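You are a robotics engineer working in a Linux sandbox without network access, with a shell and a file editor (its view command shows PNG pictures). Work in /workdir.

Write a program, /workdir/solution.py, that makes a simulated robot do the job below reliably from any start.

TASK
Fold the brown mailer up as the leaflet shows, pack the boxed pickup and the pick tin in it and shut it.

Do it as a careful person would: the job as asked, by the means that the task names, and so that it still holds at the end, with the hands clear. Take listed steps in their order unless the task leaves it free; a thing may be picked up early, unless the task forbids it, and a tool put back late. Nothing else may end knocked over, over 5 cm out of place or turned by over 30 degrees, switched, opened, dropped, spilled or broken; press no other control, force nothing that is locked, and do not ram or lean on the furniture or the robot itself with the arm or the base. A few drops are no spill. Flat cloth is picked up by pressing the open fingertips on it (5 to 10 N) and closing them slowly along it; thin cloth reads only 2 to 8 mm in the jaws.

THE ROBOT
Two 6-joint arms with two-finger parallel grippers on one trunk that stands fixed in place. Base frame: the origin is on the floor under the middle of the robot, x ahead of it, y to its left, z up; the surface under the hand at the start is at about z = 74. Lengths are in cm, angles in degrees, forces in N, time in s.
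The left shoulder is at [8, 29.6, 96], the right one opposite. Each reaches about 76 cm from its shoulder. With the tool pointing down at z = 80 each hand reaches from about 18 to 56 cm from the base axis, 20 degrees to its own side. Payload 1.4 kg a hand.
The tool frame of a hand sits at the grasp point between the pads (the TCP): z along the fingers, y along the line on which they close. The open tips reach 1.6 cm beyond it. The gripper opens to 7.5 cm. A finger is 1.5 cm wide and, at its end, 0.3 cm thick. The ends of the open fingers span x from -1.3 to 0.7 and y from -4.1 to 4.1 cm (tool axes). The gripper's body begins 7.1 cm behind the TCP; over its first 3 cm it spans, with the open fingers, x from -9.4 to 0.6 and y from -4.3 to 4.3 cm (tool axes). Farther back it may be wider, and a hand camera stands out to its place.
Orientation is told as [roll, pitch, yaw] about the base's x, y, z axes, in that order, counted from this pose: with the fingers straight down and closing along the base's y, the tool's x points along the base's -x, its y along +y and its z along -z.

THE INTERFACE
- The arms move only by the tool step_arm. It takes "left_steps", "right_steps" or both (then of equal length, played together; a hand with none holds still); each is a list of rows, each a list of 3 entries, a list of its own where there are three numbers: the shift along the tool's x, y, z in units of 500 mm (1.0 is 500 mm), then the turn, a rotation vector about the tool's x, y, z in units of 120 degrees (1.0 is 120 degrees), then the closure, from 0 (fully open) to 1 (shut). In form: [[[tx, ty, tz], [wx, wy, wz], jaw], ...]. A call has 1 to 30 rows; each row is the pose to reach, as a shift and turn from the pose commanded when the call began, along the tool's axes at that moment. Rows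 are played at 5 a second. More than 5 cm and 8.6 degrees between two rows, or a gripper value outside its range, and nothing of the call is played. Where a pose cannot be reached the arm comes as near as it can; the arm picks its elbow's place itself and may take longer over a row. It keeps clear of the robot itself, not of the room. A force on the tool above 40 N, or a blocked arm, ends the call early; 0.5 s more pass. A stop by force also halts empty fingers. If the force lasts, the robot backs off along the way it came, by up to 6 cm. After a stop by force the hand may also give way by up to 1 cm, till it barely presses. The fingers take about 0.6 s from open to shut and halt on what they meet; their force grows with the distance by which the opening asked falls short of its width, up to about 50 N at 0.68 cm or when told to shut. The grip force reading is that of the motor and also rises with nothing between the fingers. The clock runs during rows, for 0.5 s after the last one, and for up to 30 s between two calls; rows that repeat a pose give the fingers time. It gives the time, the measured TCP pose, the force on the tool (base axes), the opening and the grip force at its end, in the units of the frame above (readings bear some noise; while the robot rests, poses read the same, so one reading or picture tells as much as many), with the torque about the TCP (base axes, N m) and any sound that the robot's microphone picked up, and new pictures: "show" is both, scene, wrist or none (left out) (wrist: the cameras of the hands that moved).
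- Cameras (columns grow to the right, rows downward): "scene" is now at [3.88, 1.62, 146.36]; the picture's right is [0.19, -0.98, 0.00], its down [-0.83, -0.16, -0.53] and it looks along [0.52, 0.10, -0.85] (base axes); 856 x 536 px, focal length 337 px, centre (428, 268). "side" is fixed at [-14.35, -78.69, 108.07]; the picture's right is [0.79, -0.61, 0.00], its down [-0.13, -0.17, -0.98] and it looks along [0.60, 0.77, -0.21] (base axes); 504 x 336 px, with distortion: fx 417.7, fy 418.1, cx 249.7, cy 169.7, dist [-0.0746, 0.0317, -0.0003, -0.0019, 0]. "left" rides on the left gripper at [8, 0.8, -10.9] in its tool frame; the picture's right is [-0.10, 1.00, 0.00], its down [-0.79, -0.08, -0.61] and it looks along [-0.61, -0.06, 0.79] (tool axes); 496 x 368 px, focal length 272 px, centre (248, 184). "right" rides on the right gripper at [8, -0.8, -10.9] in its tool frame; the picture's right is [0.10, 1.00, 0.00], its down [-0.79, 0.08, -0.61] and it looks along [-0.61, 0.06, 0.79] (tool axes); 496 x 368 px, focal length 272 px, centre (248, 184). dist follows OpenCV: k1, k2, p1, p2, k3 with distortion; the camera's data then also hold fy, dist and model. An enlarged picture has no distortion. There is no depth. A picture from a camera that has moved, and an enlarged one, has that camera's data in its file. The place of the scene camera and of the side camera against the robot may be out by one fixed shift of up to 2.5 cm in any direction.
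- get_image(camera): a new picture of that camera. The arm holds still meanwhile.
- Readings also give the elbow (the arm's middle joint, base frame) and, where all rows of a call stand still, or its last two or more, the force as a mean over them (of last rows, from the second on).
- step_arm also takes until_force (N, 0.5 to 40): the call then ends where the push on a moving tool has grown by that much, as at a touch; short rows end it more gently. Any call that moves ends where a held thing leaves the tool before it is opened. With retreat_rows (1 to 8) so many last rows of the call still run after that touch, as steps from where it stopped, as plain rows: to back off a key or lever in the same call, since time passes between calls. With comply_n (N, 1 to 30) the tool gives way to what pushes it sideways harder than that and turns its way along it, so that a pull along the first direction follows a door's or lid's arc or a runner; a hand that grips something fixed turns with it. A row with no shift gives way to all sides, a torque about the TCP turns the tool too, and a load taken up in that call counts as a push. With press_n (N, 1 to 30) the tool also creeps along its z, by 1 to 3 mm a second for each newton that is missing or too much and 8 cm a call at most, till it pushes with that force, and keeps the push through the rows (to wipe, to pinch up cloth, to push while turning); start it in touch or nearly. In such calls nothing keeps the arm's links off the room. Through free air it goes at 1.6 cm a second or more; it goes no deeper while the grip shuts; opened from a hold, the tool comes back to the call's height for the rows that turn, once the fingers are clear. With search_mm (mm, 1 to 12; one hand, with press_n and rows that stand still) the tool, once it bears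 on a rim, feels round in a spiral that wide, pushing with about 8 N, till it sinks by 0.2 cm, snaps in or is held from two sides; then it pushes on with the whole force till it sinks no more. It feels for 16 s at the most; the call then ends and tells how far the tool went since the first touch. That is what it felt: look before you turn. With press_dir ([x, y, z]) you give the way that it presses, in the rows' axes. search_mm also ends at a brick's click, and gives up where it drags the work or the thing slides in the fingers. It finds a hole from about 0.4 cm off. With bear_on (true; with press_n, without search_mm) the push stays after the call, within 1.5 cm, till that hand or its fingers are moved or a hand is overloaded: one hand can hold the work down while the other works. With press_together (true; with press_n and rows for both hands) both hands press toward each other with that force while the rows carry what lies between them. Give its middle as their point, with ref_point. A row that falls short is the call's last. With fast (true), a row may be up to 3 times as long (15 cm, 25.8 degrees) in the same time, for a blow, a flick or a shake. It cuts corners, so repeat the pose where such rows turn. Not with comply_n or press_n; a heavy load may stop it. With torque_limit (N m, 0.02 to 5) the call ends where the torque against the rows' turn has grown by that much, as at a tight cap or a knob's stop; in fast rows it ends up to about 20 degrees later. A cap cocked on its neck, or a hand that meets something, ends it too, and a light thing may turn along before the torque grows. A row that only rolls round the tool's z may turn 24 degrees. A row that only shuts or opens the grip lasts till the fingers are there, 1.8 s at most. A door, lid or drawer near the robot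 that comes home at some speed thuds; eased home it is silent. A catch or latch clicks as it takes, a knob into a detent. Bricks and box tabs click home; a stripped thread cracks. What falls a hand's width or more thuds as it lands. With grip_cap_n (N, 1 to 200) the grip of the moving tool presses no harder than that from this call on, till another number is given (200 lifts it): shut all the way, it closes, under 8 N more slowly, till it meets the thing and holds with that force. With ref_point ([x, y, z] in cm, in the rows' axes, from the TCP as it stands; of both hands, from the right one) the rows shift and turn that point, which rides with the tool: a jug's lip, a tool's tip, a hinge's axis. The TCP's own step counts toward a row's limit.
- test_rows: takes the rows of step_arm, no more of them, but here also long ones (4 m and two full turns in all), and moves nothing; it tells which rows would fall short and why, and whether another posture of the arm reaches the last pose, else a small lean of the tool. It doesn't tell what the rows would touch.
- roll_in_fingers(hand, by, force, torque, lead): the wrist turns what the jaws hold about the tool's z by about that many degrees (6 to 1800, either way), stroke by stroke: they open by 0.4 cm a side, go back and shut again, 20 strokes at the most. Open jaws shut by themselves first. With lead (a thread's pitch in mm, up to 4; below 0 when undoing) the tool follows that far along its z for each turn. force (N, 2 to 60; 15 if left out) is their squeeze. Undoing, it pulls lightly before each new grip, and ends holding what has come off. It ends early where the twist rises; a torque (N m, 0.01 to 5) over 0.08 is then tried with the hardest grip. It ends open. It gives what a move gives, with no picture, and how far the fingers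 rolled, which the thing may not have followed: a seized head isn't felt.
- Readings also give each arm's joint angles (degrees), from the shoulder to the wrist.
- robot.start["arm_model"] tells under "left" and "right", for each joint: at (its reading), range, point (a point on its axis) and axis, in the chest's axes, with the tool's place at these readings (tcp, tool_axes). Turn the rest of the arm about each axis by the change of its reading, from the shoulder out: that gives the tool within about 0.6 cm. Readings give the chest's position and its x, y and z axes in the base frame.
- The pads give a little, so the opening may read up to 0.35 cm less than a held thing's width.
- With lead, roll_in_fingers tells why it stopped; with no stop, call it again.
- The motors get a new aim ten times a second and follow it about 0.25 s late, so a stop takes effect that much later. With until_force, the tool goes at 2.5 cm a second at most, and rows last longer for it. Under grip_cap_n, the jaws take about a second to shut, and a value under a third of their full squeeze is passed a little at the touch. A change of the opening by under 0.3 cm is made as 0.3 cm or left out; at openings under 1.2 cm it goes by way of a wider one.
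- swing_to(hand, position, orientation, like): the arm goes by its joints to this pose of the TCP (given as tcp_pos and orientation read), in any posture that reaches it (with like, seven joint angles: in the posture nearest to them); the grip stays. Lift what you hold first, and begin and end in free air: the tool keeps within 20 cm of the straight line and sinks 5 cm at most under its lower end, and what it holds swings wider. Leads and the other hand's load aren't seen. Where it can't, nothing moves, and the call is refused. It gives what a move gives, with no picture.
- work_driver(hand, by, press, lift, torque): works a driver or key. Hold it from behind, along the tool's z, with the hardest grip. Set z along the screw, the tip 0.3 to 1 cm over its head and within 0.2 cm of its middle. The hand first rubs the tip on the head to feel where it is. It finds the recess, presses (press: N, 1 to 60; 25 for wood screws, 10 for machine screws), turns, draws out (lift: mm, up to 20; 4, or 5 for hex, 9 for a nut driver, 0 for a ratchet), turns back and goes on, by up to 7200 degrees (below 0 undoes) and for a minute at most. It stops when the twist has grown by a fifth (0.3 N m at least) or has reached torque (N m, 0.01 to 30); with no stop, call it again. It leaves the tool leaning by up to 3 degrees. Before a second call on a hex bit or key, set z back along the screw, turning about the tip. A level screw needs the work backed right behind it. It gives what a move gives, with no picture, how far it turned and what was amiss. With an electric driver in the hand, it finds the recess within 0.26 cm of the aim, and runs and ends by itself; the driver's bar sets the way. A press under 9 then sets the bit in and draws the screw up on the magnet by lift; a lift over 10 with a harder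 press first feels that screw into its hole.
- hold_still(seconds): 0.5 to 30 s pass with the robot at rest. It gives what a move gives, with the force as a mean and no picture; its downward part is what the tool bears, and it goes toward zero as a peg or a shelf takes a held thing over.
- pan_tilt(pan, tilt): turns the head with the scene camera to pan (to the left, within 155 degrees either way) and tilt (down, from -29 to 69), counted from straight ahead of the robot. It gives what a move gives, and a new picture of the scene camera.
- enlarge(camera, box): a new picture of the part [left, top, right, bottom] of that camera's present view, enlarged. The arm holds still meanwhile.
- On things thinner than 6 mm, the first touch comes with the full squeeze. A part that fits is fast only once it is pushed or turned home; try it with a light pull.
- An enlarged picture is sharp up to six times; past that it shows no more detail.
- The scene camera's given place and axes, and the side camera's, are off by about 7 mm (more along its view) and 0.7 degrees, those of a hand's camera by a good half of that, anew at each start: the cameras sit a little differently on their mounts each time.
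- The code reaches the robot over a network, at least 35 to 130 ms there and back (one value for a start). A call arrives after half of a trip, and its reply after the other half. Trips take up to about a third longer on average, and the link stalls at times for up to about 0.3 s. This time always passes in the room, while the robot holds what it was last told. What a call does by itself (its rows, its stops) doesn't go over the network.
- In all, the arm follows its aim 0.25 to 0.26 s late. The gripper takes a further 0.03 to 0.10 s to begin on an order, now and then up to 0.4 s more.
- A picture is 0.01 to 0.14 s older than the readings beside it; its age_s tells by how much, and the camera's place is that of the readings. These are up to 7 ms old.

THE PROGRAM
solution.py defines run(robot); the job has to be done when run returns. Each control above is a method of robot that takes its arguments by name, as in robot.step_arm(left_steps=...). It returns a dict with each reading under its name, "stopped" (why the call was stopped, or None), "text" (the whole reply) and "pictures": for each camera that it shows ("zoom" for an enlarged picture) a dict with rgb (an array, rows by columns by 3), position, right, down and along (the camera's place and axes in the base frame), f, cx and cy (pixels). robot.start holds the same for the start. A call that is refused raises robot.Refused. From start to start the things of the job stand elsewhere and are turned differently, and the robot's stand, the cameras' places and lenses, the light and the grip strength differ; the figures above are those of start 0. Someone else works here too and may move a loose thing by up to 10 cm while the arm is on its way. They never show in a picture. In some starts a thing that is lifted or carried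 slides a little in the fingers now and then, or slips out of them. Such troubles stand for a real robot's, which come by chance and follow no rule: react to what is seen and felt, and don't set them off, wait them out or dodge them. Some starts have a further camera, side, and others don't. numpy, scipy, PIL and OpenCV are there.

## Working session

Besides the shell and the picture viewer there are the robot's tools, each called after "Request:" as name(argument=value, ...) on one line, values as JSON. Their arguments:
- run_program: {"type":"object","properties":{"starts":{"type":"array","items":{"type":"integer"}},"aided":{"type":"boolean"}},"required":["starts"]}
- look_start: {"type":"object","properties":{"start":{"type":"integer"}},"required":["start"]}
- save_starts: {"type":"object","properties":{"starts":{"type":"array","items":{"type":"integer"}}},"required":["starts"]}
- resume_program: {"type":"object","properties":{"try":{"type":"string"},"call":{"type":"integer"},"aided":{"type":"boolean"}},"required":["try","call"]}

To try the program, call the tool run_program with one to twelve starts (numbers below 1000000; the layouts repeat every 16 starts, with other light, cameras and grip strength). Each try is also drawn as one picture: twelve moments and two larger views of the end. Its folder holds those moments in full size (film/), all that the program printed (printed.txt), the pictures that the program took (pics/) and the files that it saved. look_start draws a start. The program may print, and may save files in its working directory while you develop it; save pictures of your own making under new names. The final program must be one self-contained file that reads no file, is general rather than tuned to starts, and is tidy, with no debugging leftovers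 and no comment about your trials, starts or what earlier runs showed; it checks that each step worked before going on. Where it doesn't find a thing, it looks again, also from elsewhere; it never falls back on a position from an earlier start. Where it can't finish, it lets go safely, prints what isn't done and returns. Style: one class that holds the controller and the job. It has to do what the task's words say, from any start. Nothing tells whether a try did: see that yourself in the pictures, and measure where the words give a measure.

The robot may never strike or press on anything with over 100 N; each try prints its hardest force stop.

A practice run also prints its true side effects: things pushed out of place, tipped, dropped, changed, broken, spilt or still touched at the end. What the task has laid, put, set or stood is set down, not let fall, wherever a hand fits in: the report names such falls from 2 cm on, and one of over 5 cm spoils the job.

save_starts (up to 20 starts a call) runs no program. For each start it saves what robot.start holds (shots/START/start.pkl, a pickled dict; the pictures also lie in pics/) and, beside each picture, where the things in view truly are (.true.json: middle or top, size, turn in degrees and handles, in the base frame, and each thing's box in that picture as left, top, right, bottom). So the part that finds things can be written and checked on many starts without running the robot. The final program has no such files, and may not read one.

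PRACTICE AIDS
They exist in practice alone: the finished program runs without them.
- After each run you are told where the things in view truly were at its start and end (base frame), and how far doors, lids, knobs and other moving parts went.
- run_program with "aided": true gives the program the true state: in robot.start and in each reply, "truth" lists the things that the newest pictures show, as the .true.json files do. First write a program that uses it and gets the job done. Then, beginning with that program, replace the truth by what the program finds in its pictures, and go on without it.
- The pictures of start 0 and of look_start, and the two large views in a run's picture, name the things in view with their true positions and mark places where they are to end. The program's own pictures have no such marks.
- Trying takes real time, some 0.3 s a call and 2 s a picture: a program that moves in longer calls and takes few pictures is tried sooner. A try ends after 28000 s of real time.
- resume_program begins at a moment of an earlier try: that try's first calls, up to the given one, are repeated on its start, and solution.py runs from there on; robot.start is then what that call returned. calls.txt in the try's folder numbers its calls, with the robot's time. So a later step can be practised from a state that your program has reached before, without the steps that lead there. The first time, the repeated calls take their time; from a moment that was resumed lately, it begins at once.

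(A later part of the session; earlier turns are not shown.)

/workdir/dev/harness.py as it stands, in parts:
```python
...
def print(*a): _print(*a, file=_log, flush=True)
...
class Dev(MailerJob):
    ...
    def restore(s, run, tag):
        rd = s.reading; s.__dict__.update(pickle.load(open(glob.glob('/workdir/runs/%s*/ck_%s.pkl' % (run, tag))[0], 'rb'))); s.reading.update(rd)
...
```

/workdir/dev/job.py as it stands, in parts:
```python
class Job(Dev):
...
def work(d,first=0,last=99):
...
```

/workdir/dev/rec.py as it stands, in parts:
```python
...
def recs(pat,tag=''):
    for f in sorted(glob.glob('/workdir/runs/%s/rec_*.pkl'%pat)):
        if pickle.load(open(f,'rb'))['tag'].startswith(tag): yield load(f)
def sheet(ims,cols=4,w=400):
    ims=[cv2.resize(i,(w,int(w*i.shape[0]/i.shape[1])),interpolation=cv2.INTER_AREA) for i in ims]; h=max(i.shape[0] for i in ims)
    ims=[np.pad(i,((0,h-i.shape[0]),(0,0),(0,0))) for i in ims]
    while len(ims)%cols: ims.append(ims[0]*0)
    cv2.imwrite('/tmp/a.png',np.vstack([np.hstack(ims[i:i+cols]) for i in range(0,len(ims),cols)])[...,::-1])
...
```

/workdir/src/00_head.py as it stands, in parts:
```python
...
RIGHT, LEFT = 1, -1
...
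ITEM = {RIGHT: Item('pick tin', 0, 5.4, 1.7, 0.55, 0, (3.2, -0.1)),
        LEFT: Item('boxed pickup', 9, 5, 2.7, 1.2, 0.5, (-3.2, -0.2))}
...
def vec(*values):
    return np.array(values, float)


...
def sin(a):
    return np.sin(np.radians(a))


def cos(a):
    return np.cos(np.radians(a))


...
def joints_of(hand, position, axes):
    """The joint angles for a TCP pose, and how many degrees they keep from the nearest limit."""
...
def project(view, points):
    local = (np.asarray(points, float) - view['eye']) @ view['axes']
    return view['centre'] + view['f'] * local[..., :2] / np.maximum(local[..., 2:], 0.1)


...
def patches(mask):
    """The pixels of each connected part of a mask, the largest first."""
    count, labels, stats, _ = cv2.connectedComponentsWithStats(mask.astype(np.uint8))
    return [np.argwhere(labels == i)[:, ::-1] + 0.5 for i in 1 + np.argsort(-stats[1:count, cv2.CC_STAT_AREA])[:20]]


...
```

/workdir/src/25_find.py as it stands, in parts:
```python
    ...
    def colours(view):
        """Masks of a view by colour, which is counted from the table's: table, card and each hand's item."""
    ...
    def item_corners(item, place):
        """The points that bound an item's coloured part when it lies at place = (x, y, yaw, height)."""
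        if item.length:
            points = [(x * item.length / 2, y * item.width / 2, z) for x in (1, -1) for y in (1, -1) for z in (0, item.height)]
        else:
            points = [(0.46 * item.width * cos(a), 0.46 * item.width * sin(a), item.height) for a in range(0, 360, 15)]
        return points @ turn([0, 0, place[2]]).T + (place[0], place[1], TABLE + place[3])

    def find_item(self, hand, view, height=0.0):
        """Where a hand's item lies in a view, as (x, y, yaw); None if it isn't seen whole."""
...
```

Request:
run_program(starts=[8,0,1,3,6,7], aided=true)

```text
start 8: the program ran to its end; ended at 916 s after 478 calls; force stops 3, the hardest at 48 N; side effects: none; picture: runs/100_start8/film.png
truly, at the start (base frame, cm): brown mailer middle [35.0, 3.6, 74.1], turned -77.0 degrees; boxed pickup middle [48.4, 48.4, 75.3], turned -43.0 degrees; brown mailer inside top [35.4, 3.7, 74.3], turned -77.0 degrees; pick tin middle [40.9, -35.8, 74.8], turned 62.0 degrees; brown mailer right front ear middle [28.8, -9.5, 74.1], turned to -0.0 degrees (shut 90.0, open 0.0); brown mailer front wall middle [26.2, 1.7, 74.1], turned to 0.0 degrees (shut 90.0, open 0.0); brown mailer right outer wall middle [37.8, -8.8, 74.1], turned to -0.0 degrees (shut 90.0, open 0.0); brown mailer right wall top middle [38.6, -12.5, 74.1], turned to 0.0 degrees (shut 90.0, open 0.0); brown mailer right inner wall middle [39.5, -16.2, 74.1], turned to 0.0 degrees (shut 90.0, open 0.0); brown mailer right back ear middle [46.3, -5.6, 74.1], turned to 0.0 degrees (shut 90.0, open 0.0); brown mailer left front ear middle [23.7, 12.9, 74.1], turned to -0.0 degrees (shut 90.0, open 0.0); brown mailer left inner wall middle [30.6, 23.5, 74.1], turned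 to 0.0 degrees (shut 90.0, open 0.0); brown mailer back wall middle [43.9, 5.6, 74.1], turned to -0.0 degrees (shut 90.0, open 0.0); brown mailer left outer wall middle [32.2, 16.1, 74.1], turned to -0.0 degrees (shut 90.0, open 0.0); brown mailer left wall top middle [31.4, 19.8, 74.1], turned to 0.0 degrees (shut 90.0, open 0.0); brown mailer right lid wing middle [55.0, -2.9, 74.1], turned to 0.0 degrees (shut 90.0, open 0.0)
truly, at the end (base frame, cm): brown mailer middle [39.8, -0.9, 74.1], turned -92.0 degrees; boxed pickup middle [40.5, 2.6, 75.6], turned -3.0 degrees; brown mailer inside top [40.2, -0.9, 74.3], turned -92.0 degrees; pick tin middle [40.2, -4.6, 75.1], turned 63.0 degrees; brown mailer right wall top middle [39.4, -9.9, 81.1], turned to 88.6 degrees (shut 90.0, open 0.0); brown mailer left wall top middle [40.2, 8.2, 81.1], turned to 85.8 degrees (shut 90.0, open 0.0); brown mailer right outer wall middle [39.4, -10.2, 77.6], turned to 89.6 degrees (shut 90.0, open 0.0); brown mailer right front ear middle [36.3, -9.7, 77.5], turned to 89.5 degrees (shut 90.0, open 0.0); brown mailer left outer wall middle [40.2, 8.5, 77.6], turned to 89.6 degrees (shut 90.0, open 0.0); brown mailer left front ear middle [37.0, 8.3, 77.5], turned to 89.5 degrees (shut 90.0, open 0.0); brown mailer right inner wall middle [39.5, -9.5, 77.7], turned to 90.8 degrees (shut 90.0, open 0.0); brown mailer left inner wall middle [40.2, 7.8, 77.7], turned to 93.6 degrees (shut 90.0, open 0.0); brown mailer right lid wing middle [39.6, -8.8, 78.3], turned to 96.4 degrees (shut 90.0, open 0.0); brown mailer right back ear middle [42.5, -10.0, 77.4], turned to 89.5 degrees (shut 90.0, open 0.0); brown mailer left lid wing middle [40.3, 6.8, 78.3], turned to 102.4 degrees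 (shut 90.0, open 0.0); brown mailer left back ear middle [43.3, 8.0, 77.4], turned to 89.5 degrees (shut 90.0, open 0.0)
truly, parts that move: brown mailer right front ear turns from 90 (shut) to 0 (open) degrees: -0 at the start, -51.9 to 154.7 on the way, 89.5 at the end; brown mailer front wall turns from 90 (shut) to 0 (open) degrees: 0 at the start, 0 to 153.1 on the way, 89.3 at the end; brown mailer right outer wall turns from 90 (shut) to 0 (open) degrees: -0 at the start, -0 to 90.4 on the way, 89.6 at the end; brown mailer right wall top turns from 90 (shut) to 0 (open) degrees: 0 at the start, 0 to 99.3 on the way, 88.6 at the end; brown mailer right inner wall turns from 90 (shut) to 0 (open) degrees: 0 at the start, 0 to 109.6 on the way, 90.8 at the end; brown mailer right back ear turns from 90 (shut) to 0 (open) degrees: 0 at the start, -72.5 to 157 on the way, 89.5 at the end; brown mailer left front ear turns from 90 (shut) to 0 (open) degrees: -0 at the start, -75.5 to 155 on the way, 89.5 at the end; brown mailer left inner wall turns from 90 (shut) to 0 (open) degrees: 0 at the start, 0 to 110.5 on the way, 93.6 at the end

start 0: the program ran to its end; ended at 812 s after 413 calls; force stops 0; side effects: none; picture: runs/100_start0/film.png
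truly, at the start (base frame, cm): brown mailer middle [43.5, 11.0, 74.1], turned -123.0 degrees; boxed pickup middle [33.7, 43.6, 75.3], turned 75.0 degrees; brown mailer inside top [43.9, 10.8, 74.3], turned -123.0 degrees; pick tin middle [49.4, -27.7, 74.8], turned 23.0 degrees; brown mailer front wall middle [35.9, 16.0, 74.1], turned to 0.0 degrees (shut 90.0, open 0.0); brown mailer left front ear middle [42.4, 25.6, 74.1], turned to -0.0 degrees (shut 90.0, open 0.0); brown mailer right front ear middle [29.7, 6.4, 74.1], turned to -0.0 degrees (shut 90.0, open 0.0); brown mailer left outer wall middle [50.6, 21.7, 74.1], turned to -0.0 degrees (shut 90.0, open 0.0); brown mailer left wall top middle [52.6, 24.9, 74.1], turned to 0.0 degrees (shut 90.0, open 0.0); brown mailer left inner wall middle [54.7, 28.0, 74.1], turned to 0.0 degrees (shut 90.0, open 0.0); brown mailer right outer wall middle [36.5, 0.4, 74.1], turned to -0.0 degrees (shut 90.0, open 0.0); brown mailer back wall middle [51.1, 6.0, 74.1], turned to -0.0 degrees (shut 90.0, open 0.0); brown mailer left back ear middle [57.3, 15.7, 74.1], turned to 0.0 degrees (shut 90.0, open 0.0); brown mailer right wall top middle [34.4, -2.8, 74.1], turned to 0.0 degrees (shut 90.0, open 0.0); brown mailer right inner wall middle [32.4, -5.9, 74.1], turned to 0.0 degrees (shut 90.0, open 0.0); brown mailer right back ear middle [44.7, -3.5, 74.1], turned to 0.0 degrees (shut 90.0, open 0.0)
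truly, at the end (base frame, cm): brown mailer middle [40.0, -0.9, 74.1], turned -88.0 degrees; boxed pickup middle [40.0, 2.6, 75.6], turned 3.0 degrees; brown mailer inside top [40.4, -0.8, 74.3], turned -88.0 degrees; pick tin middle [41.1, -4.1, 75.1], turned 17.0 degrees; brown mailer right wall top middle [40.2, -9.9, 81.1], turned to 88.9 degrees (shut 90.0, open 0.0); brown mailer left wall top middle [39.8, 8.2, 81.1], turned to 90.2 degrees (shut 90.0, open 0.0); brown mailer right outer wall middle [40.2, -10.2, 77.6], turned to 89.6 degrees (shut 90.0, open 0.0); brown mailer right front ear middle [37.1, -10.0, 77.5], turned to 89.5 degrees (shut 90.0, open 0.0); brown mailer left outer wall middle [39.8, 8.5, 77.6], turned to 89.6 degrees (shut 90.0, open 0.0); brown mailer left front ear middle [36.6, 8.1, 77.5], turned to 89.5 degrees (shut 90.0, open 0.0); brown mailer right inner wall middle [40.2, -9.5, 77.7], turned to 90.5 degrees (shut 90.0, open 0.0); brown mailer left inner wall middle [39.8, 7.8, 77.7], turned to 89.2 degrees (shut 90.0, open 0.0); brown mailer right lid wing middle [40.4, -8.7, 78.3], turned to 97.6 degrees (shut 90.0, open 0.0); brown mailer right back ear middle [43.3, -9.8, 77.4], turned to 89.5 degrees (shut 90.0, open 0.0); brown mailer left back ear middle [42.8, 8.2, 77.4], turned to 89.5 degrees (shut 90.0, open 0.0); brown mailer left lid wing middle [40.0, 6.8, 78.3], turned to 102.8 degrees (shut 90.0, open 0.0)
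truly, parts that move: brown mailer front wall turns from 90 (shut) to 0 (open) degrees: 0 at the start, 0 to 155.8 on the way, 89.3 at the end; brown mailer left front ear turns from 90 (shut) to 0 (open) degrees: -0 at the start, -61.1 to 160.5 on the way, 89.5 at the end; brown mailer right front ear turns from 90 (shut) to 0 (open) degrees: -0 at the start, -61.1 to 154.8 on the way, 89.5 at the end; brown mailer left outer wall turns from 90 (shut) to 0 (open) degrees: -0 at the start, -0.7 to 90.3 on the way, 89.6 at the end; brown mailer left wall top turns from 90 (shut) to 0 (open) degrees: 0 at the start, -0.5 to 99.4 on the way, 90.2 at the end; brown mailer left inner wall turns from 90 (shut) to 0 (open) degrees: 0 at the start, 0 to 109 on the way, 89.2 at the end; brown mailer right outer wall turns from 90 (shut) to 0 (open) degrees: -0 at the start, -0 to 90.4 on the way, 89.6 at the end; brown mailer back wall turns from 90 (shut) to 0 (open) degrees: -0 at the start, -0.1 to 158 on the way, 91.1 at the end

start 1: the program ran to its end; ended at 686 s after 372 calls; force stops 2, the hardest at 41 N; side effects: none; picture: runs/100_start1/film.png
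truly, at the start (base frame, cm): brown mailer middle [40.9, 5.4, 74.1], turned 106.0 degrees; boxed pickup middle [60.8, 30.8, 75.3], turned 137.0 degrees; brown mailer inside top [40.5, 5.2, 74.3], turned 106.0 degrees; pick tin middle [42.8, -31.2, 74.8], turned 137.0 degrees; brown mailer left back ear middle [35.6, -8.2, 74.1], turned to 0.0 degrees (shut 90.0, open 0.0); brown mailer left lid wing middle [26.7, -10.1, 74.1], turned to 0.0 degrees (shut 90.0, open 0.0); brown mailer left outer wall middle [44.5, -6.9, 74.1], turned to -0.0 degrees (shut 90.0, open 0.0); brown mailer back wall middle [32.2, 2.8, 74.1], turned to -0.0 degrees (shut 90.0, open 0.0); brown mailer lid middle [23.6, 0.2, 74.1], turned to -0.0 degrees (shut 90.0, open 0.0); brown mailer left wall top middle [45.6, -10.6, 74.1], turned to 0.0 degrees (shut 90.0, open 0.0); brown mailer left inner wall middle [46.6, -14.1, 74.1], turned to 0.0 degrees (shut 90.0, open 0.0); brown mailer tuck flap middle [15.4, -2.2, 74.1], turned to -0.0 degrees (shut 90.0, open 0.0); brown mailer left front ear middle [52.8, -3.2, 74.1], turned to -0.0 degrees (shut 90.0, open 0.0); brown mailer right lid wing middle [20.6, 10.6, 74.1], turned to -0.0 degrees (shut 90.0, open 0.0); brown mailer right back ear middle [29.0, 13.9, 74.1], turned to -0.0 degrees (shut 90.0, open 0.0); brown mailer front wall middle [49.6, 7.9, 74.1], turned to 0.0 degrees (shut 90.0, open 0.0)
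truly, at the end (base frame, cm): brown mailer middle [37.8, -12.3, 74.1], turned -89.0 degrees; boxed pickup middle [55.7, 35.3, 75.3], turned -160.0 degrees; brown mailer inside top [38.2, -12.3, 74.3], turned -89.0 degrees; pick tin middle [41.6, -51.6, 74.8], turned 119.0 degrees; brown mailer left inner wall middle [37.6, 1.9, 83.1], turned to 22.3 degrees (shut 90.0, open 0.0); brown mailer right inner wall middle [38.0, -32.6, 74.2], turned to 0.1 degrees (shut 90.0, open 0.0); brown mailer left wall top middle [37.6, 2.0, 79.4], turned to 25.5 degrees (shut 90.0, open 0.0); brown mailer right lid wing middle [45.6, -23.0, 86.4], turned to 0.2 degrees (shut 90.0, open 0.0); brown mailer right wall top middle [38.0, -28.9, 74.2], turned to 0.3 degrees (shut 90.0, open 0.0); brown mailer left lid wing middle [45.5, -1.5, 86.3], turned to -1.7 degrees (shut 90.0, open 0.0); brown mailer right front ear middle [33.1, -21.4, 78.2], turned to 89.0 degrees (shut 90.0, open 0.0); brown mailer right outer wall middle [37.9, -25.1, 74.2], turned to 0.3 degrees (shut 90.0, open 0.0); brown mailer left outer wall middle [37.7, -0.6, 76.6], turned to 45.1 degrees (shut 90.0, open 0.0); brown mailer right back ear middle [41.7, -21.4, 77.9], turned to 86.4 degrees (shut 90.0, open 0.0); brown mailer left front ear middle [32.9, -3.3, 78.2], turned to 86.7 degrees (shut 90.0, open 0.0); brown mailer left back ear middle [41.5, -3.0, 77.9], turned to 84.1 degrees (shut 90.0, open 0.0)
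truly, parts that move: brown mailer left back ear turns from 90 (shut) to 0 (open) degrees: 0 at the start, -58.2 to 152.4 on the way, 84.1 at the end; brown mailer left lid wing turns from 90 (shut) to 0 (open) degrees: 0 at the start, -22.9 to 31.9 on the way, -1.7 at the end; brown mailer left outer wall turns from 90 (shut) to 0 (open) degrees: -0 at the start, -0 to 74 on the way, 45.1 at the end; brown mailer back wall turns from 90 (shut) to 0 (open) degrees: -0 at the start, -0.1 to 156.2 on the way, 79.7 at the end; brown mailer lid turns from 90 (shut) to 0 (open) degrees: -0 at the start, -3.1 to 16.3 on the way, 1.5 at the end; brown mailer left wall top turns from 90 (shut) to 0 (open) degrees: 0 at the start, 0 to 57.2 on the way, 25.5 at the end; brown mailer left inner wall turns from 90 (shut) to 0 (open) degrees: 0 at the start, 0 to 53.8 on the way, 22.3 at the end; brown mailer tuck flap turns from 90 (shut) to 0 (open) degrees: -0 at the start, -0 to 0.4 on the way, 0.1 at the end

start 3: the program ran to its end; ended at 867 s after 447 calls; force stops 0; side effects: none; picture: runs/100_start3/film.png
truly, at the start (base frame, cm): brown mailer middle [41.4, -0.9, 74.1], turned 144.0 degrees; boxed pickup middle [34.7, 31.3, 75.3], turned 119.0 degrees; brown mailer inside top [41.2, -1.2, 74.3], turned 144.0 degrees; pick tin middle [52.1, -25.8, 74.8], turned -124.0 degrees; brown mailer right wall top middle [28.0, 8.9, 74.1], turned to 0.0 degrees (shut 90.0, open 0.0); brown mailer right outer wall middle [31.0, 6.6, 74.1], turned to -0.0 degrees (shut 90.0, open 0.0); brown mailer right inner wall middle [25.0, 11.1, 74.1], turned to 0.0 degrees (shut 90.0, open 0.0); brown mailer right front ear middle [37.4, 13.1, 74.1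], turned to -0.0 degrees (shut 90.0, open 0.0); brown mailer right back ear middle [26.8, -1.4, 74.1], turned to 0.0 degrees (shut 90.0, open 0.0); brown mailer front wall middle [46.7, 6.4, 74.1], turned to 0.0 degrees (shut 90.0, open 0.0); brown mailer back wall middle [36.0, -8.3, 74.1], turned to -0.0 degrees (shut 90.0, open 0.0); brown mailer right lid wing middle [22.1, -9.1, 74.1], turned to 0.0 degrees (shut 90.0, open 0.0); brown mailer tuck flap middle [25.7, -22.4, 74.1], turned to -0.0 degrees (shut 90.0, open 0.0); brown mailer lid middle [30.8, -15.5, 74.1], turned to -0.0 degrees (shut 90.0, open 0.0); brown mailer left front ear middle [56.0, -0.4, 74.1], turned to -0.0 degrees (shut 90.0, open 0.0); brown mailer left outer wall middle [51.7, -8.4, 74.1], turned to -0.0 degrees (shut 90.0, open 0.0)
truly, at the end (base frame, cm): brown mailer middle [38.9, -1.5, 74.1], turned -89.0 degrees; boxed pickup middle [38.9, 2.0, 75.6], turned -178.0 degrees; brown mailer inside top [39.3, -1.5, 74.3], turned -89.0 degrees; pick tin middle [39.4, -4.9, 75.1], turned -131.0 degrees; brown mailer right wall top middle [39.0, -10.5, 81.1], turned to 84.3 degrees (shut 90.0, open 0.0); brown mailer left wall top middle [38.8, 7.6, 81.1], turned to 87.2 degrees (shut 90.0, open 0.0); brown mailer left outer wall middle [38.8, 7.9, 77.6], turned to 89.6 degrees (shut 90.0, open 0.0); brown mailer right outer wall middle [39.0, -10.8, 77.6], turned to 89.6 degrees (shut 90.0, open 0.0); brown mailer right front ear middle [35.8, -10.5, 77.5], turned to 89.5 degrees (shut 90.0, open 0.0); brown mailer left front ear middle [35.7, 7.5, 77.5], turned to 89.5 degrees (shut 90.0, open 0.0); brown mailer right inner wall middle [39.0, -10.1, 77.7], turned to 95.0 degrees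 (shut 90.0, open 0.0); brown mailer left inner wall middle [38.8, 7.2, 77.7], turned to 92.2 degrees (shut 90.0, open 0.0); brown mailer right lid wing middle [39.1, -9.3, 78.3], turned to 97.2 degrees (shut 90.0, open 0.0); brown mailer left back ear middle [41.9, 7.6, 77.4], turned to 89.5 degrees (shut 90.0, open 0.0); brown mailer left lid wing middle [39.0, 6.2, 78.4], turned to 102.8 degrees (shut 90.0, open 0.0); brown mailer right back ear middle [42.1, -10.5, 77.4], turned to 89.5 degrees (shut 90.0, open 0.0)
truly, parts that move: brown mailer right wall top turns from 90 (shut) to 0 (open) degrees: 0 at the start, 0 to 99.4 on the way, 84.3 at the end; brown mailer right outer wall turns from 90 (shut) to 0 (open) degrees: -0 at the start, -0 to 90.3 on the way, 89.6 at the end; brown mailer right inner wall turns from 90 (shut) to 0 (open) degrees: 0 at the start, 0 to 101.1 on the way, 95 at the end; brown mailer right front ear turns from 90 (shut) to 0 (open) degrees: -0 at the start, -59.9 to 156.1 on the way, 89.5 at the end; brown mailer right back ear turns from 90 (shut) to 0 (open) degrees: 0 at the start, -54.8 to 156 on the way, 89.5 at the end; brown mailer front wall turns from 90 (shut) to 0 (open) degrees: 0 at the start, 0 to 155.4 on the way, 89.4 at the end; brown mailer back wall turns from 90 (shut) to 0 (open) degrees: -0 at the start, -0.1 to 155.2 on the way, 91 at the end; brown mailer right lid wing turns from 90 (shut) to 0 (open) degrees: 0 at the start, -22.8 to 163.2 on the way, 97.2 at the end

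start 6: the program ran to its end; ended at 81 s after 59 calls; force stops 0; side effects: none; picture: runs/100_start6/film.png
truly, at the start (base frame, cm): brown mailer middle [34.3, -7.1, 74.1], turned -124.0 degrees; boxed pickup middle [59.0, 22.6, 75.3], turned -107.0 degrees; brown mailer inside top [34.6, -7.3, 74.3], turned -124.0 degrees; pick tin middle [31.5, -38.5, 74.8], turned -53.0 degrees; brown mailer right back ear middle [35.2, -21.7, 74.1], turned to 0.0 degrees (shut 90.0, open 0.0); brown mailer right wall top middle [25.0, -20.8, 74.1], turned to 0.0 degrees (shut 90.0, open 0.0); brown mailer right outer wall middle [27.1, -17.7, 74.1], turned to -0.0 degrees (shut 90.0, open 0.0); brown mailer right inner wall middle [22.9, -23.9, 74.1], turned to 0.0 degrees (shut 90.0, open 0.0); brown mailer right lid wing middle [43.1, -26.2, 74.1], turned to 0.0 degrees (shut 90.0, open 0.0); brown mailer back wall middle [41.8, -12.3, 74.1], turned to -0.0 degrees (shut 90.0, open 0.0); brown mailer right front ear middle [20.4, -11.6, 74.1], turned to -0.0 degrees (shut 90.0, open 0.0); brown mailer lid middle [49.2, -17.3, 74.1], turned to -0.0 degrees (shut 90.0, open 0.0); brown mailer front wall middle [26.8, -2.0, 74.1], turned to 0.0 degrees (shut 90.0, open 0.0); brown mailer tuck flap middle [56.3, -22.1, 74.1], turned to -0.0 degrees (shut 90.0, open 0.0); brown mailer left back ear middle [48.2, -2.6, 74.1], turned to 0.0 degrees (shut 90.0, open 0.0); brown mailer left lid wing middle [55.3, -8.4, 74.1], turned to 0.0 degrees (shut 90.0, open 0.0)
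truly, at the end (base frame, cm): brown mailer middle [34.3, -7.1, 74.1], turned -124.0 degrees; boxed pickup middle [59.4, 22.9, 75.3], turned -107.0 degrees; brown mailer inside top [34.6, -7.3, 74.3], turned -124.0 degrees; pick tin middle [31.5, -38.5, 74.8], turned -53.0 degrees; brown mailer right lid wing middle [43.1, -26.2, 74.1], turned to 0.0 degrees (shut 90.0, open 0.0); brown mailer right inner wall middle [22.9, -23.9, 74.1], turned to 0.0 degrees (shut 90.0, open 0.0); brown mailer right back ear middle [35.2, -21.7, 74.1], turned to 0.0 degrees (shut 90.0, open 0.0); brown mailer right wall top middle [25.0, -20.8, 74.1], turned to 0.0 degrees (shut 90.0, open 0.0); brown mailer right outer wall middle [27.1, -17.7, 74.1], turned to -0.0 degrees (shut 90.0, open 0.0); brown mailer lid middle [49.2, -17.3, 74.1], turned to -0.0 degrees (shut 90.0, open 0.0)
truly, parts that move: brown mailer right back ear turns from 90 (shut) to 0 (open) degrees: 0 at the start, 0 to 0 on the way, 0 at the end; brown mailer right wall top turns from 90 (shut) to 0 (open) degrees: 0 at the start, 0 to 0 on the way, 0 at the end; brown mailer right outer wall turns from 90 (shut) to 0 (open) degrees: -0 at the start, -0 to -0 on the way, -0 at the end; brown mailer right inner wall turns from 90 (shut) to 0 (open) degrees: 0 at the start, 0 to 0 on the way, 0 at the end; brown mailer right lid wing turns from 90 (shut) to 0 (open) degrees: 0 at the start, 0 to 0 on the way, 0 at the end; brown mailer back wall turns from 90 (shut) to 0 (open) degrees: -0 at the start, -0 to -0 on the way, -0 at the end; brown mailer right front ear turns from 90 (shut) to 0 (open) degrees: -0 at the start, -0 to -0 on the way, -0 at the end; brown mailer lid turns from 90 (shut) to 0 (open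) degrees: -0 at the start, -0 to -0 on the way, -0 at the end

start 7: the program ran to its end; ended at 289 s after 163 calls; force stops 0; side effects: none; picture: runs/100_start7/film.png
truly, at the start (base frame, cm): brown mailer middle [26.5, -15.5, 74.1], turned -92.0 degrees; boxed pickup middle [43.0, 15.1, 75.3], turned 26.0 degrees; brown mailer inside top [26.9, -15.5, 74.3], turned -92.0 degrees; pick tin middle [44.8, -45.2, 74.8], turned -157.0 degrees; brown mailer right inner wall middle [25.7, -35.7, 74.1], turned to 0.0 degrees (shut 90.0, open 0.0); brown mailer right wall top middle [25.8, -32.0, 74.1], turned to 0.0 degrees (shut 90.0, open 0.0); brown mailer left inner wall middle [27.4, 4.8, 74.1], turned to 0.0 degrees (shut 90.0, open 0.0); brown mailer right outer wall middle [26.0, -28.2, 74.1], turned to -0.0 degrees (shut 90.0, open 0.0); brown mailer right front ear middle [17.1, -26.6, 74.1], turned to -0.0 degrees (shut 90.0, open 0.0); brown mailer left wall top middle [27.2, 1.1, 74.1], turned to 0.0 degrees (shut 90.0, open 0.0); brown mailer right back ear middle [35.0, -27.3, 74.1], turned to 0.0 degrees (shut 90.0, open 0.0); brown mailer left outer wall middle [27.0, -2.7, 74.1], turned to -0.0 degrees (shut 90.0, open 0.0)
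truly, at the end (base frame, cm): brown mailer middle [38.3, 12.4, 74.1], turned -89.0 degrees; boxed pickup middle [41.0, 54.3, 75.3], turned 21.0 degrees; brown mailer inside top [38.7, 12.4, 74.3], turned -89.0 degrees; pick tin middle [44.8, -45.2, 74.8], turned -157.0 degrees; brown mailer left inner wall middle [38.0, 32.7, 74.2], turned to 0.1 degrees (shut 90.0, open 0.0); brown mailer right inner wall middle [38.6, -7.9, 74.2], turned to 0.2 degrees (shut 90.0, open 0.0); brown mailer left lid wing middle [45.6, 23.2, 86.4], turned to 13.3 degrees (shut 90.0, open 0.0); brown mailer left wall top middle [38.1, 29.0, 74.2], turned to 0.1 degrees (shut 90.0, open 0.0); brown mailer right wall top middle [38.6, -4.2, 74.2], turned to -0.2 degrees (shut 90.0, open 0.0); brown mailer right lid wing middle [46.5, 1.8, 86.3], turned to 0.0 degrees (shut 90.0, open 0.0); brown mailer left outer wall middle [38.1, 25.2, 74.2], turned to 0.0 degrees (shut 90.0, open 0.0); brown mailer right outer wall middle [38.5, -0.4, 74.2], turned to 0.0 degrees (shut 90.0, open 0.0); brown mailer left back ear middle [44.6, 24.0, 77.4], turned to -1.1 degrees (shut 90.0, open 0.0); brown mailer left front ear middle [29.4, 23.8, 75.2], turned to 0.0 degrees (shut 90.0, open 0.0); brown mailer right front ear middle [29.7, 0.8, 75.3], turned to 0.8 degrees (shut 90.0, open 0.0); brown mailer right back ear middle [44.9, 1.0, 77.4], turned to -1.1 degrees (shut 90.0, open 0.0)
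truly, parts that move: brown mailer right inner wall turns from 90 (shut) to 0 (open) degrees: 0 at the start, 0 to 0.5 on the way, 0.2 at the end; brown mailer right wall top turns from 90 (shut) to 0 (open) degrees: 0 at the start, -0.4 to 0.4 on the way, -0.2 at the end; brown mailer left inner wall turns from 90 (shut) to 0 (open) degrees: 0 at the start, 0 to 0.1 on the way, 0.1 at the end; brown mailer right outer wall turns from 90 (shut) to 0 (open) degrees: -0 at the start, -0 to 2.6 on the way, 0 at the end; brown mailer right front ear turns from 90 (shut) to 0 (open) degrees: -0 at the start, -0 to 0.8 on the way, 0.8 at the end; brown mailer left wall top turns from 90 (shut) to 0 (open) degrees: 0 at the start, 0 to 0.2 on the way, 0.1 at the end; brown mailer right back ear turns from 90 (shut) to 0 (open) degrees: 0 at the start, -7.9 to 0.1 on the way, -1.1 at the end; brown mailer left outer wall turns from 90 (shut) to 0 (open) degrees: -0 at the start, -0 to 3.1 on the way, 0 at the end
```

```bash
cd /workdir && dev/l 6
```

```text
== runs/100_start0
plan 1 [36.  0.] [39.5  0. ]
  miss F14,12 [-0.3 -1.3 11.6] F8,10 ..5
slide_blank 59 (35.2 -0.4 -93)   
  miss F13,14 [1.2 0.1 3.4] F23,15 ..4
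slide_blank 72 (37.4 0.0 -90)   
slide_blank 102 (37.4 0.0 -90)   
  pried Rw 12/12
raise_backR 135 (36.3 1.2 -90)    front=24 back=80 lid=5 Rw=13
  miss F13,17 [ 1.3  0.  -1. ] F14,21 ..3
slide_blank 147 (40.3 -0.3 -89)    front=18
crease_backR 160 (40.1 -0.2 -89)    back=96 Rbe=-28 Lbe=-35
straighten_wingR 174 (40.0 0.0 -88)    back=80 Rw=-3
raise_frontR 193 (40.4 0.9 -83)    front=93 Rfe=-33 Lfe=-32
slide_box 207 (40.8 0.1 -89)   
fold_earsR 224 (40.8 0.2 -89)    front=83 Rfe=93 Rbe=95
fold_earsL 241 (40.7 0.1 -89)    back=73 Lfe=96 Lbe=92
  pried Ri 16/12
  heard 272 press_tabs:1090  click, click
fold_sideR 281 (40.5 0.5 -89)    front=88 back=89 Ro=90 Rt=86 Ri=94
  pried Li 16/13
  heard 303 press_tabs:1090  click, click
fold_sideL 312 (40.4 0.1 -89)    Lo=89 Lt=86/90! Li=94/89!
packR 330 (40.1 -0.3 -87)   
packL 349 (40.1 -0.2 -88)   
fold_tuckR 371 (40.3 -0.7 -88)    tuck=78
fold_wingR 386 (40.2 -0.7 -88)    Rw=104/98!
fold_wingL 401 (40.0 -0.8 -89)    lid=1 Lw=103
shut_lidR 413 (40.0 -0.9 -88)    lid=91 tuck=90
END 413 [[41.1, -4.1, 75.1], [40.0, 2.6, 75.6]]
== runs/100_start1
plan -1 [ 33. -12.] [ 38.5 -12. ]
  miss F16,14 [-1.6 -0.9  8.7] F9,22 
slide_blank 68 (41.5 -7.2 134)   
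  miss F25,14 [-3.4 -2.5 25.3] F8,9 
slide_blank 79 (36.9 -6.2 -153)   
  miss F16,16 [-1.5 -0.2  5.2] F7,13 
slide_blank 88 (34.9 -8.6 -133)   
  miss F20,15 [-0.9 -0.5 12.9] F14,9 ..4
slide_blank 101 (32.5 -11.6 -89)   
slide_blank 131 (32.5 -11.6 -89)   
  pried Lw 11/12
raise_backL 164 (31.8 -12.5 -89)    front=18 back=80 lid=5 Lw=15
  miss F20,15 [2.7 0.2 0.9] F22,19 ..5
slide_blank 180 (39.0 -11.5 -90)   
crease_backL 193 (39.0 -11.5 -90)    back=95 Rbe=-31 Lbe=-25
straighten_wingL 207 (38.9 -11.6 -90)    back=81 Lw=-2
  STOP 214 raise_front:1194 stopped in row 4 (left hand): the force on the tool passed its limit a
  upset stopped in row 4 (left hand): the force on the tool passed its limit at 41 N (the readings are from after the stop); the commanded pose is now the measured one w 0.0 0.0
raise_frontL 223 (43.5 -11.4 -98)    front=63
  miss F17,16 [-2.  -0.2  2.5] F14,8 ..4
slide_blank 237 (37.2 -11.5 -90)   
  STOP 243 raise_front:1194 stopped in row 3 (right hand): the force on the tool passed its limit 
  upset stopped in row 3 (right hand): the force on the tool passed its limit at 40 N (the readings are from after the stop); the commanded pose is now the measured one w 0.0 0.0
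raise_frontL 252 (41.7 -10.9 -97)   
slide_box 266 (38.1 -11.6 -90)   
fold_earsL 283 (38.0 -11.6 -90)    front=54 Lfe=91 Lbe=91
IK 285 right slack -1 [-16.  60.  99. 201. -45. -41.]
fold_earsR 300 (38.0 -11.6 -90)    back=72 Rfe=90 Rbe=89
  pried Li 17/12
  SHORT 309 square_wall:1064 left hand ou(row 10: the arm would meet the robot's body; short by 1.6 cm and 0.0 degrees)
  upset a pose is out of reach w 0.0 3.44
fold_sideL 316 (38.0 -11.7 -90)    Lt=-0/4! Li=16/12!
  pried Li 28/21
  SHORT 325 square_wall:1064 left hand ou(row 9: the arm would meet the robot's body; short by 0.4 cm and 0.0 degrees)
fold_sideL 372 (37.8 -12.3 -89)    front=66 back=80 Lo=44 Lt=76/26! Li=30/22!
NOT DONE the left side is not locked
== runs/100_start3
plan 1 [32.5  0. ] [39.5  0. ]
  miss F9,11 [-2.6 -0.5 26.8] F7,8 
slide_blank 68 (36.3 2.9 -155)   
  miss F10,14 [-0.8  0.3  8.8] F8,8 
slide_blank 77 (34.4 2.1 -137)   
  miss F13,11 [-0.8 -0.8 19.7] F8,9 
slide_blank 86 (33.1 0.2 -108)   
  miss F11,11 [-0.4 -0.3  8.5] F11,9 ..4
slide_blank 99 (32.6 -0.6 -89)   
slide_blank 129 (32.6 -0.6 -89)   
  pried Rw 9/10
raise_backR 162 (31.5 0.6 -88)    front=18 back=81 lid=4 Rw=13
  miss F14,16 [ 2.2  0.3 -5.7] F11,23 ..5
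slide_blank 178 (40.4 -0.5 -91)    back=76
crease_backR 191 (40.3 -0.4 -91)    back=94 Rbe=-23 Lbe=-28
straighten_wingR 205 (40.3 -0.3 -91)    back=80 Rw=-3
raise_frontR 223 (40.6 0.3 -87)    front=92 Rfe=-31 Lfe=-32
fold_earsR 240 (40.5 0.3 -87)    front=83 Rfe=90 Rbe=91
fold_earsL 257 (40.5 0.2 -87)    back=70 Lfe=96 Lbe=91
  pried Ri 16/14
  heard 286 press_tabs:1090  click, click
fold_sideR 295 (40.4 0.5 -86)    front=87 back=89 Ro=90 Rt=86 Ri=94
slide_box 309 (39.8 -0.3 -90)   
  pried Li 2/-0
  pried Li 14/11
  heard 337 press_tabs:1090  click, click
fold_sideL 346 (39.6 -0.6 -91)    Lo=89 Lt=86 Li=94
packR 364 (39.3 -1.0 -89)   
packL 383 (39.3 -1.0 -89)   
fold_tuckR 405 (39.5 -1.3 -89)  fit [0.9 0.4 0. ]  tuck=80
fold_wingR 420 (39.5 -1.2 -88)  fit [0.8 0.5 0. ]  Rw=106/98!
fold_wingL 435 (39.0 -1.4 -89)  fit [0.7 0.5 0. ]  Lw=109/103!
shut_lidR 447 (38.9 -1.5 -89)    lid=95 tuck=90
END 447 [[39.4, -4.9, 75.1], [38.9, 2.0, 75.6]]
== runs/100_start6
plan 1 [32.5  0. ] [39.5  0. ]
  item -1 [-2.4 -0.7  1.3]
  upset the grip missed w 7.5 4.29
  item -1 [-2.5 -0.7  2. ]
  item -1 [-1.6 -0.6 -1.8]
  upset the grip missed w 7.5 0.03
NOT DONE the boxed pickup is in the way
== runs/100_start7
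plan -1 [32.5 12. ] [38.5 12. ]
  miss F8,16 [1.2 3.3 1.4] F9,9 ..5
slide_blank 60 (31.6 12.4 -88) err 0.2 -0.4 0.5  
slide_blank 90 (31.6 12.4 -88)   
  pried Lw 12/11
IK 118 left slack -2 [ 23.  45. 110. 214.  49.  51.]
  SHORT 119 park:849 left hand ou(row 3: joint 4 at its end (1 is at the shoulder); short by 0.6 cm and 4.0 degrees)
raise_backL 122 (30.9 11.3 -88)    front=20 back=81 lid=5 Lw=15
  miss F18,12 [ 1.1 -0.5 -0.8] F11,7 ..3
slide_blank 134 (38.4 12.4 -89)    back=77
IK 136 left slack -10 [ 22.  61.  96. 208.  49.  48.]
  SHORT 137 crease_back:1148 left hand ou(row 7: joint 4 at its end (1 is at the shoulder); short by 1.2 cm and 8.0 degrees)
  SHORT 140 crease_back:1153 left hand ou(row 8: joint 4 at its end (1 is at the shoulder); short by 0.7 cm and 3.0 degrees)
  SHORT 141 crease_back:1154 left hand ou(row 1: joint 4 at its end (1 is at the shoulder); short by 2.3 cm and 1.0 degrees)
  upset a pose is out of reach w 7.45 0.0
IK 142 left slack -3 [ 20.  47.  87. 191.  36.  68.]
  SHORT 144 park:849 left hand ou(row 5: joint 6 at its end (1 is at the shoulder); short by 1.0 cm and 9.0 degrees)
crease_backL 148 (38.3 12.4 -89)   
IK 150 left slack -10 [ 20.  60.  90. 202.  51.  53.]
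  SHORT 151 crease_back:1148 left hand ou(row 9: joint 4 at its end (1 is at the shoulder); short by 0.3 cm and 4.0 degrees)
  SHORT 155 crease_back:1153 left hand ou(row 9: joint 4 at its end (1 is at the shoulder); short by 0.7 cm and 3.0 degrees)
  SHORT 156 crease_back:1154 left hand ou(row 1: joint 4 at its end (1 is at the shoulder); short by 2.4 cm and 1.0 degrees)
  upset a pose is out of reach w 7.45 0.0
IK 157 left slack -1 [ 16.  62.  96. 198.  47.  50.]
  SHORT 158 withdraw:1437 left hand ou(row 19: joint 6 at its end (1 is at the shoulder); short by 0.8 cm and 1.0 degrees)
crease_backL 163 (38.3 12.4 -89)   
NOT DONE the back wall is not up
== runs/100_start8
plan 1 [32.5  0. ] [39.5  0. ]
  STOP 47 slide_blank:949 stopped in row 5 (left hand): the force on the tool passed its limit a
  upset stopped in row 5 (left hand): the force on the tool passed its limit at 42 N (the readings are from after the stop); the commanded pose is now the measured one w 0.0 0.0
slide_blank 53 (34.7 2.1 -79)   
  miss F18,16 [-0.6 -0.4 -5.9] F9,28 ..5
slide_blank 68 (32.6 -1.1 -91)   
slide_blank 98 (32.6 -1.1 -91)   
  pried Rw 6/8
raise_backR 131 (31.5 0.3 -91)    front=24 back=82 lid=7 Rw=13
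  STOP 134 slide_blank:949 stopped in row 13 (left hand): the force on the tool passed its limit 
  upset stopped in row 13 (left hand): the force on the tool passed its limit at 41 N (the readings are from after the stop); the commanded pose is now the measured one w 0.0 0.0
slide_blank 143 (34.7 -0.2 -90)    front=19
  miss F18,13 [ 3.4 -0.2 -1.9] F22,30 ..5
slide_blank 159 (42.2 -0.9 -91)    back=78
  miss F14,10 [-1.1 -0.  -0.4] F9,10 ..3
slide_blank 171 (39.6 -0.5 -90)   
crease_backR 184 (39.4 -0.3 -90)    back=100 lid=11 Rbe=-35 Lbe=-42
straighten_wingR 198 (39.1 0.0 -89)    back=81 lid=6 Rw=-4
  STOP 208 raise_front:1194 stopped in row 2 (right hand): the force on the tool passed its limit 
  upset stopped in row 2 (right hand): the force on the tool passed its limit at 48 N (the readings are from after the stop); the commanded pose is now the measured one w 0.0 0.0
raise_frontR 215 (41.7 0.4 -84)    front=61
  miss F9,9 [-0.5 -0.2 -2.5] F8,7 ..3
slide_blank 227 (39.8 -0.8 -92)   
  glance 230 err 0.1 2.1 4.4
  glance 233 err 0.1 2.1 4.4
raise_frontR 246 (39.5 -2.5 -92)    front=90 Rfe=-27 Lfe=-42
fold_earsR 263 (38.7 -1.8 -95)    front=82 Rfe=92 Rbe=92
slide_box 277 (40.3 -0.5 -91)   
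fold_earsL 294 (40.2 -0.5 -91)    back=74 Lfe=92 Lbe=89
  pried Ri 17/12
  heard 329 press_tabs:1090  click, click
fold_sideR 338 (40.0 -0.3 -90)    front=88 back=89 Ro=90 Rt=86 Ri=94
  pried Li 2/0
  pried Li 13/6
  heard 368 press_tabs:1090  click, click
fold_sideL 377 (39.9 -0.5 -91)  fit [0.9 0.5 0. ]  lid=2 Lo=90 Lt=86 Li=94
  STOP 388 set_down:1290 stopped in row 6 (right hand): the held thing left the tool; the comma
  upset stopped in row 6 (right hand): the held thing left the tool; the commanded pose is now the measured one w 3.22 7.5
packR 395 (39.9 -0.5 -91)   
packL 414 (39.8 -0.4 -92)   
fold_tuckR 436 (40.2 -0.8 -92)    tuck=75
fold_wingR 451 (40.1 -0.8 -92)  fit [0.8 0.4 0. ]  Rw=104/96!
fold_wingL 466 (39.9 -0.8 -92)  fit [0.8 0.4 0. ]  lid=-2 Lw=108/103!
shut_lidR 478 (39.8 -0.9 -92)    lid=91 tuck=90
END 478 [[40.2, -4.6, 75.1], [40.5, 2.6, 75.6]]
```

```bash
cd /workdir && cat runs/100_start1/ck_4.txt; cat > /tmp/v.py <<'EOF'
exec(open('/workdir/dev/rec.py').read())
ims=[]
for d,r in recs('100_start6'):
    v=r['views'][0]; im=v['rgb'].copy()
    if r['tag'].startswith('item'):
        c=d.colours(v); m=im.copy(); m[c[LEFT]]=(0,255,0); m[c['black']]=(255,0,255); ims+=[im,m]
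    else: ims+=[im[60:430,100:600]]
print(len(ims)); sheet(ims[:6],3,400)
EOF
python3 /tmp/v.py; cat > dev/r.py <<'EOF'
def run(robot):
    d=Job(robot); d.restore('100_start1','4'); d.give_up=1; d.watch=['front',('front ear',1),('front ear',-1)]; d.watching=('raise_front',); work(d,4,4)
EOF
dev/mk r
```

```text
CALL 207
9
```

View /tmp/a.png

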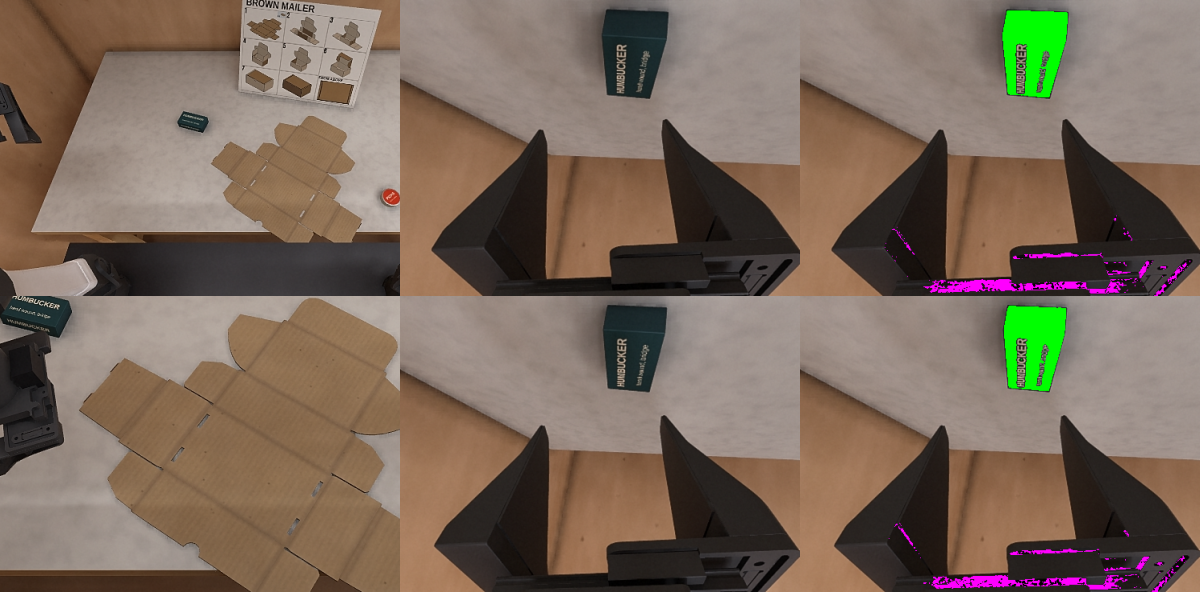

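```bash
cd /workdir && cat > /tmp/v.py <<'EOF'
exec(open('/workdir/dev/rec.py').read())
directions = np.stack([cos(np.arange(0, 360, 10)), sin(np.arange(0, 360, 10))])
for pat in ('098*','100*'):
  for d,r in recs(pat,'item'):
    v=r['views'][0]; hand=int(r['tag'][4:]); item=ITEM[hand]
    if not v['hand']: continue
    colours=d.colours(v); p=d.find_item(hand,v)
    if p is None: print('none'); continue
    mask = cv2.morphologyEx((colours[hand] | colours['black'] & (hand == LEFT)).astype(np.uint8), cv2.MORPH_CLOSE, np.ones((5, 5)))
    pixels=[part for part in patches(mask) if colours[hand][tuple(part.astype(int).T[::-1])].mean() > 0.3][0]
    f=lambda pl:((project(v,d.item_corners(item,pl))@directions).max(0)-(pixels@directions).max(0)-.5)
    b=least_squares(f,(*p,0),x_scale=(1,1,10,1),loss='soft_l1',f_scale=1)
    t=r['T'][item.name]; q,_=joints_of(hand,*v['read'])
    print(r['file'][14:26],hand,vec(*t['centre'][:2]),'e3',p[:2]-t['centre'][:2],'e4',b.x[:2]-t['centre'][:2],'h %.1f'%b.x[3],'res %.1f'%np.abs(b.fun).mean(),q.round().astype(int))
EOF
python3 /tmp/v.py
```

```text
098_start12/ -1 [36.3 35.6] e3 [ 0.1 -0. ] e4 [1.  0.2] h -0.9 res 0.4 [  9 -12 126 149  -2  -9]
098_start4/r -1 [36.8 29. ] e3 [-1.2 -0.3] e4 [-0.9 -1.3] h -1.0 res 0.4 [ 20   8 122 176  31  90]
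098_start4/r 1 [ 49.5 -46.8] e3 [-0.8  0. ] e4 [ 0.3 -0.3] h -0.8 res 0.1 [-20  21 124 149   2  -1]
098_start4/r -1 [43.5 42.7] e3 [-1.1 -0.4] e4 [-0.2 -0.1] h -0.9 res 0.4 [ 19   1 126 143  -1   1]
098_start5/r 1 [ 44.9 -31.8] e3 [1.3 0.8] e4 [2.2 0.8] h -0.6 res 0.1 [ -3  10 130 151  -1   2]
098_start5/r -1 [37.8 30.5] e3 [0.6 0.3] e4 [ 1.  -0.5] h -0.9 res 0.4 [ 21  13 123 178  33  80]
098_start5/r 1 [ 40.6 -40.7] e3 [1.6 0.7] e4 [2.8 0.4] h -0.8 res 0.1 [-17   3 130 150   0   2]
098_start5/r -1 [42. 42.] e3 [0.7 0.5] e4 [1.7 0.8] h -1.1 res 0.4 [ 17   3 129 148   0  -3]
100_start0/r 1 [ 49.4 -27.7] e3 [-1.1  0.2] e4 [-0.1  0.3] h -0.8 res 0.1 [  2  13 127 144  -2   0]
100_start0/r 1 [ 43.1 -40.2] e3 [-1.1  0.2] e4 [ 0.2 -0.1] h -1.0 res 0.1 [-17   1 128 144  -1  -1]
100_start0/r -1 [33.7 43.6] e3 [-0.6 -0.1] e4 [-0.4  0.8] h -0.9 res 0.3 [  7   1 125 165 -29 -66]
100_start1/r 1 [ 42.8 -31.2] e3 [ 0.3 -0.4] e4 [ 1.  -0.4] h -0.6 res 0.2 [ -1   3 130 148   1   4]
100_start1/r -1 [60.8 30.8] e3 [ 0.7 -0.8] e4 [ 1.3 -1.4] h -0.8 res 0.4 [  9  46 106 159  25  52]
100_start3/r 1 [ 52.1 -25.8] e3 [-0.3  0.6] e4 [0.5 0.7] h -0.6 res 0.1 [  5  21 125 148   0  -4]
100_start3/r -1 [34.7 31.3] e3 [-0.4  0.1] e4 [-0.  -0.8] h -0.9 res 0.4 [ 25   6 124 178  32  85]
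100_start3/r 1 [ 42.3 -40.7] e3 [-0.1  0.5] e4 [1.  0.2] h -0.9 res 0.1 [-15   3 128 148   2  -4]
100_start3/r -1 [42.6 42.4] e3 [-0.1  0.4] e4 [0.8 0.6] h -0.9 res 0.4 [ 18   3 127 147  -1  -1]
100_start6/r -1 [59.  22.6] e3 [-2.2 -0.9] e4 [-1.7  1.4] h -2.7 res 0.7 [-21  67  88 180 -37 -94]
100_start6/r -1 [59.1 22.9] e3 [-2.3 -0.8] e4 [-1.8  1.5] h -2.8 res 0.8 [-21  67  87 180 -37 -95]
100_start6/r -1 [59.1 22.9] e3 [-1.3 -0.7] e4 [-0.8  0.6] h -2.4 res 0.7 [-15  64  85 181 -23 -91]
100_start7/r -1 [43.  15.1] e3 [ 0.7 -0.1] e4 [1.6 0.3] h -1.0 res 0.4 [-35  22 121 167 -29 -59]
100_start8/r 1 [ 40.9 -35.8] e3 [-0.6  0.6] e4 [0.4 0.5] h -0.7 res 0.1 [ -9  -1 130 148  -1   0]
100_start8/r 1 [ 42.5 -40.7] e3 [-0.6  0.7] e4 [0.6 0.4] h -0.9 res 0.1 [-15   3 129 148   1  -1]
100_start8/r -1 [48.4 48.4] e3 [-1.   0.8] e4 [-0.4  0.2] h -0.7 res 0.3 [ 39  36 111 170  34  77]
```

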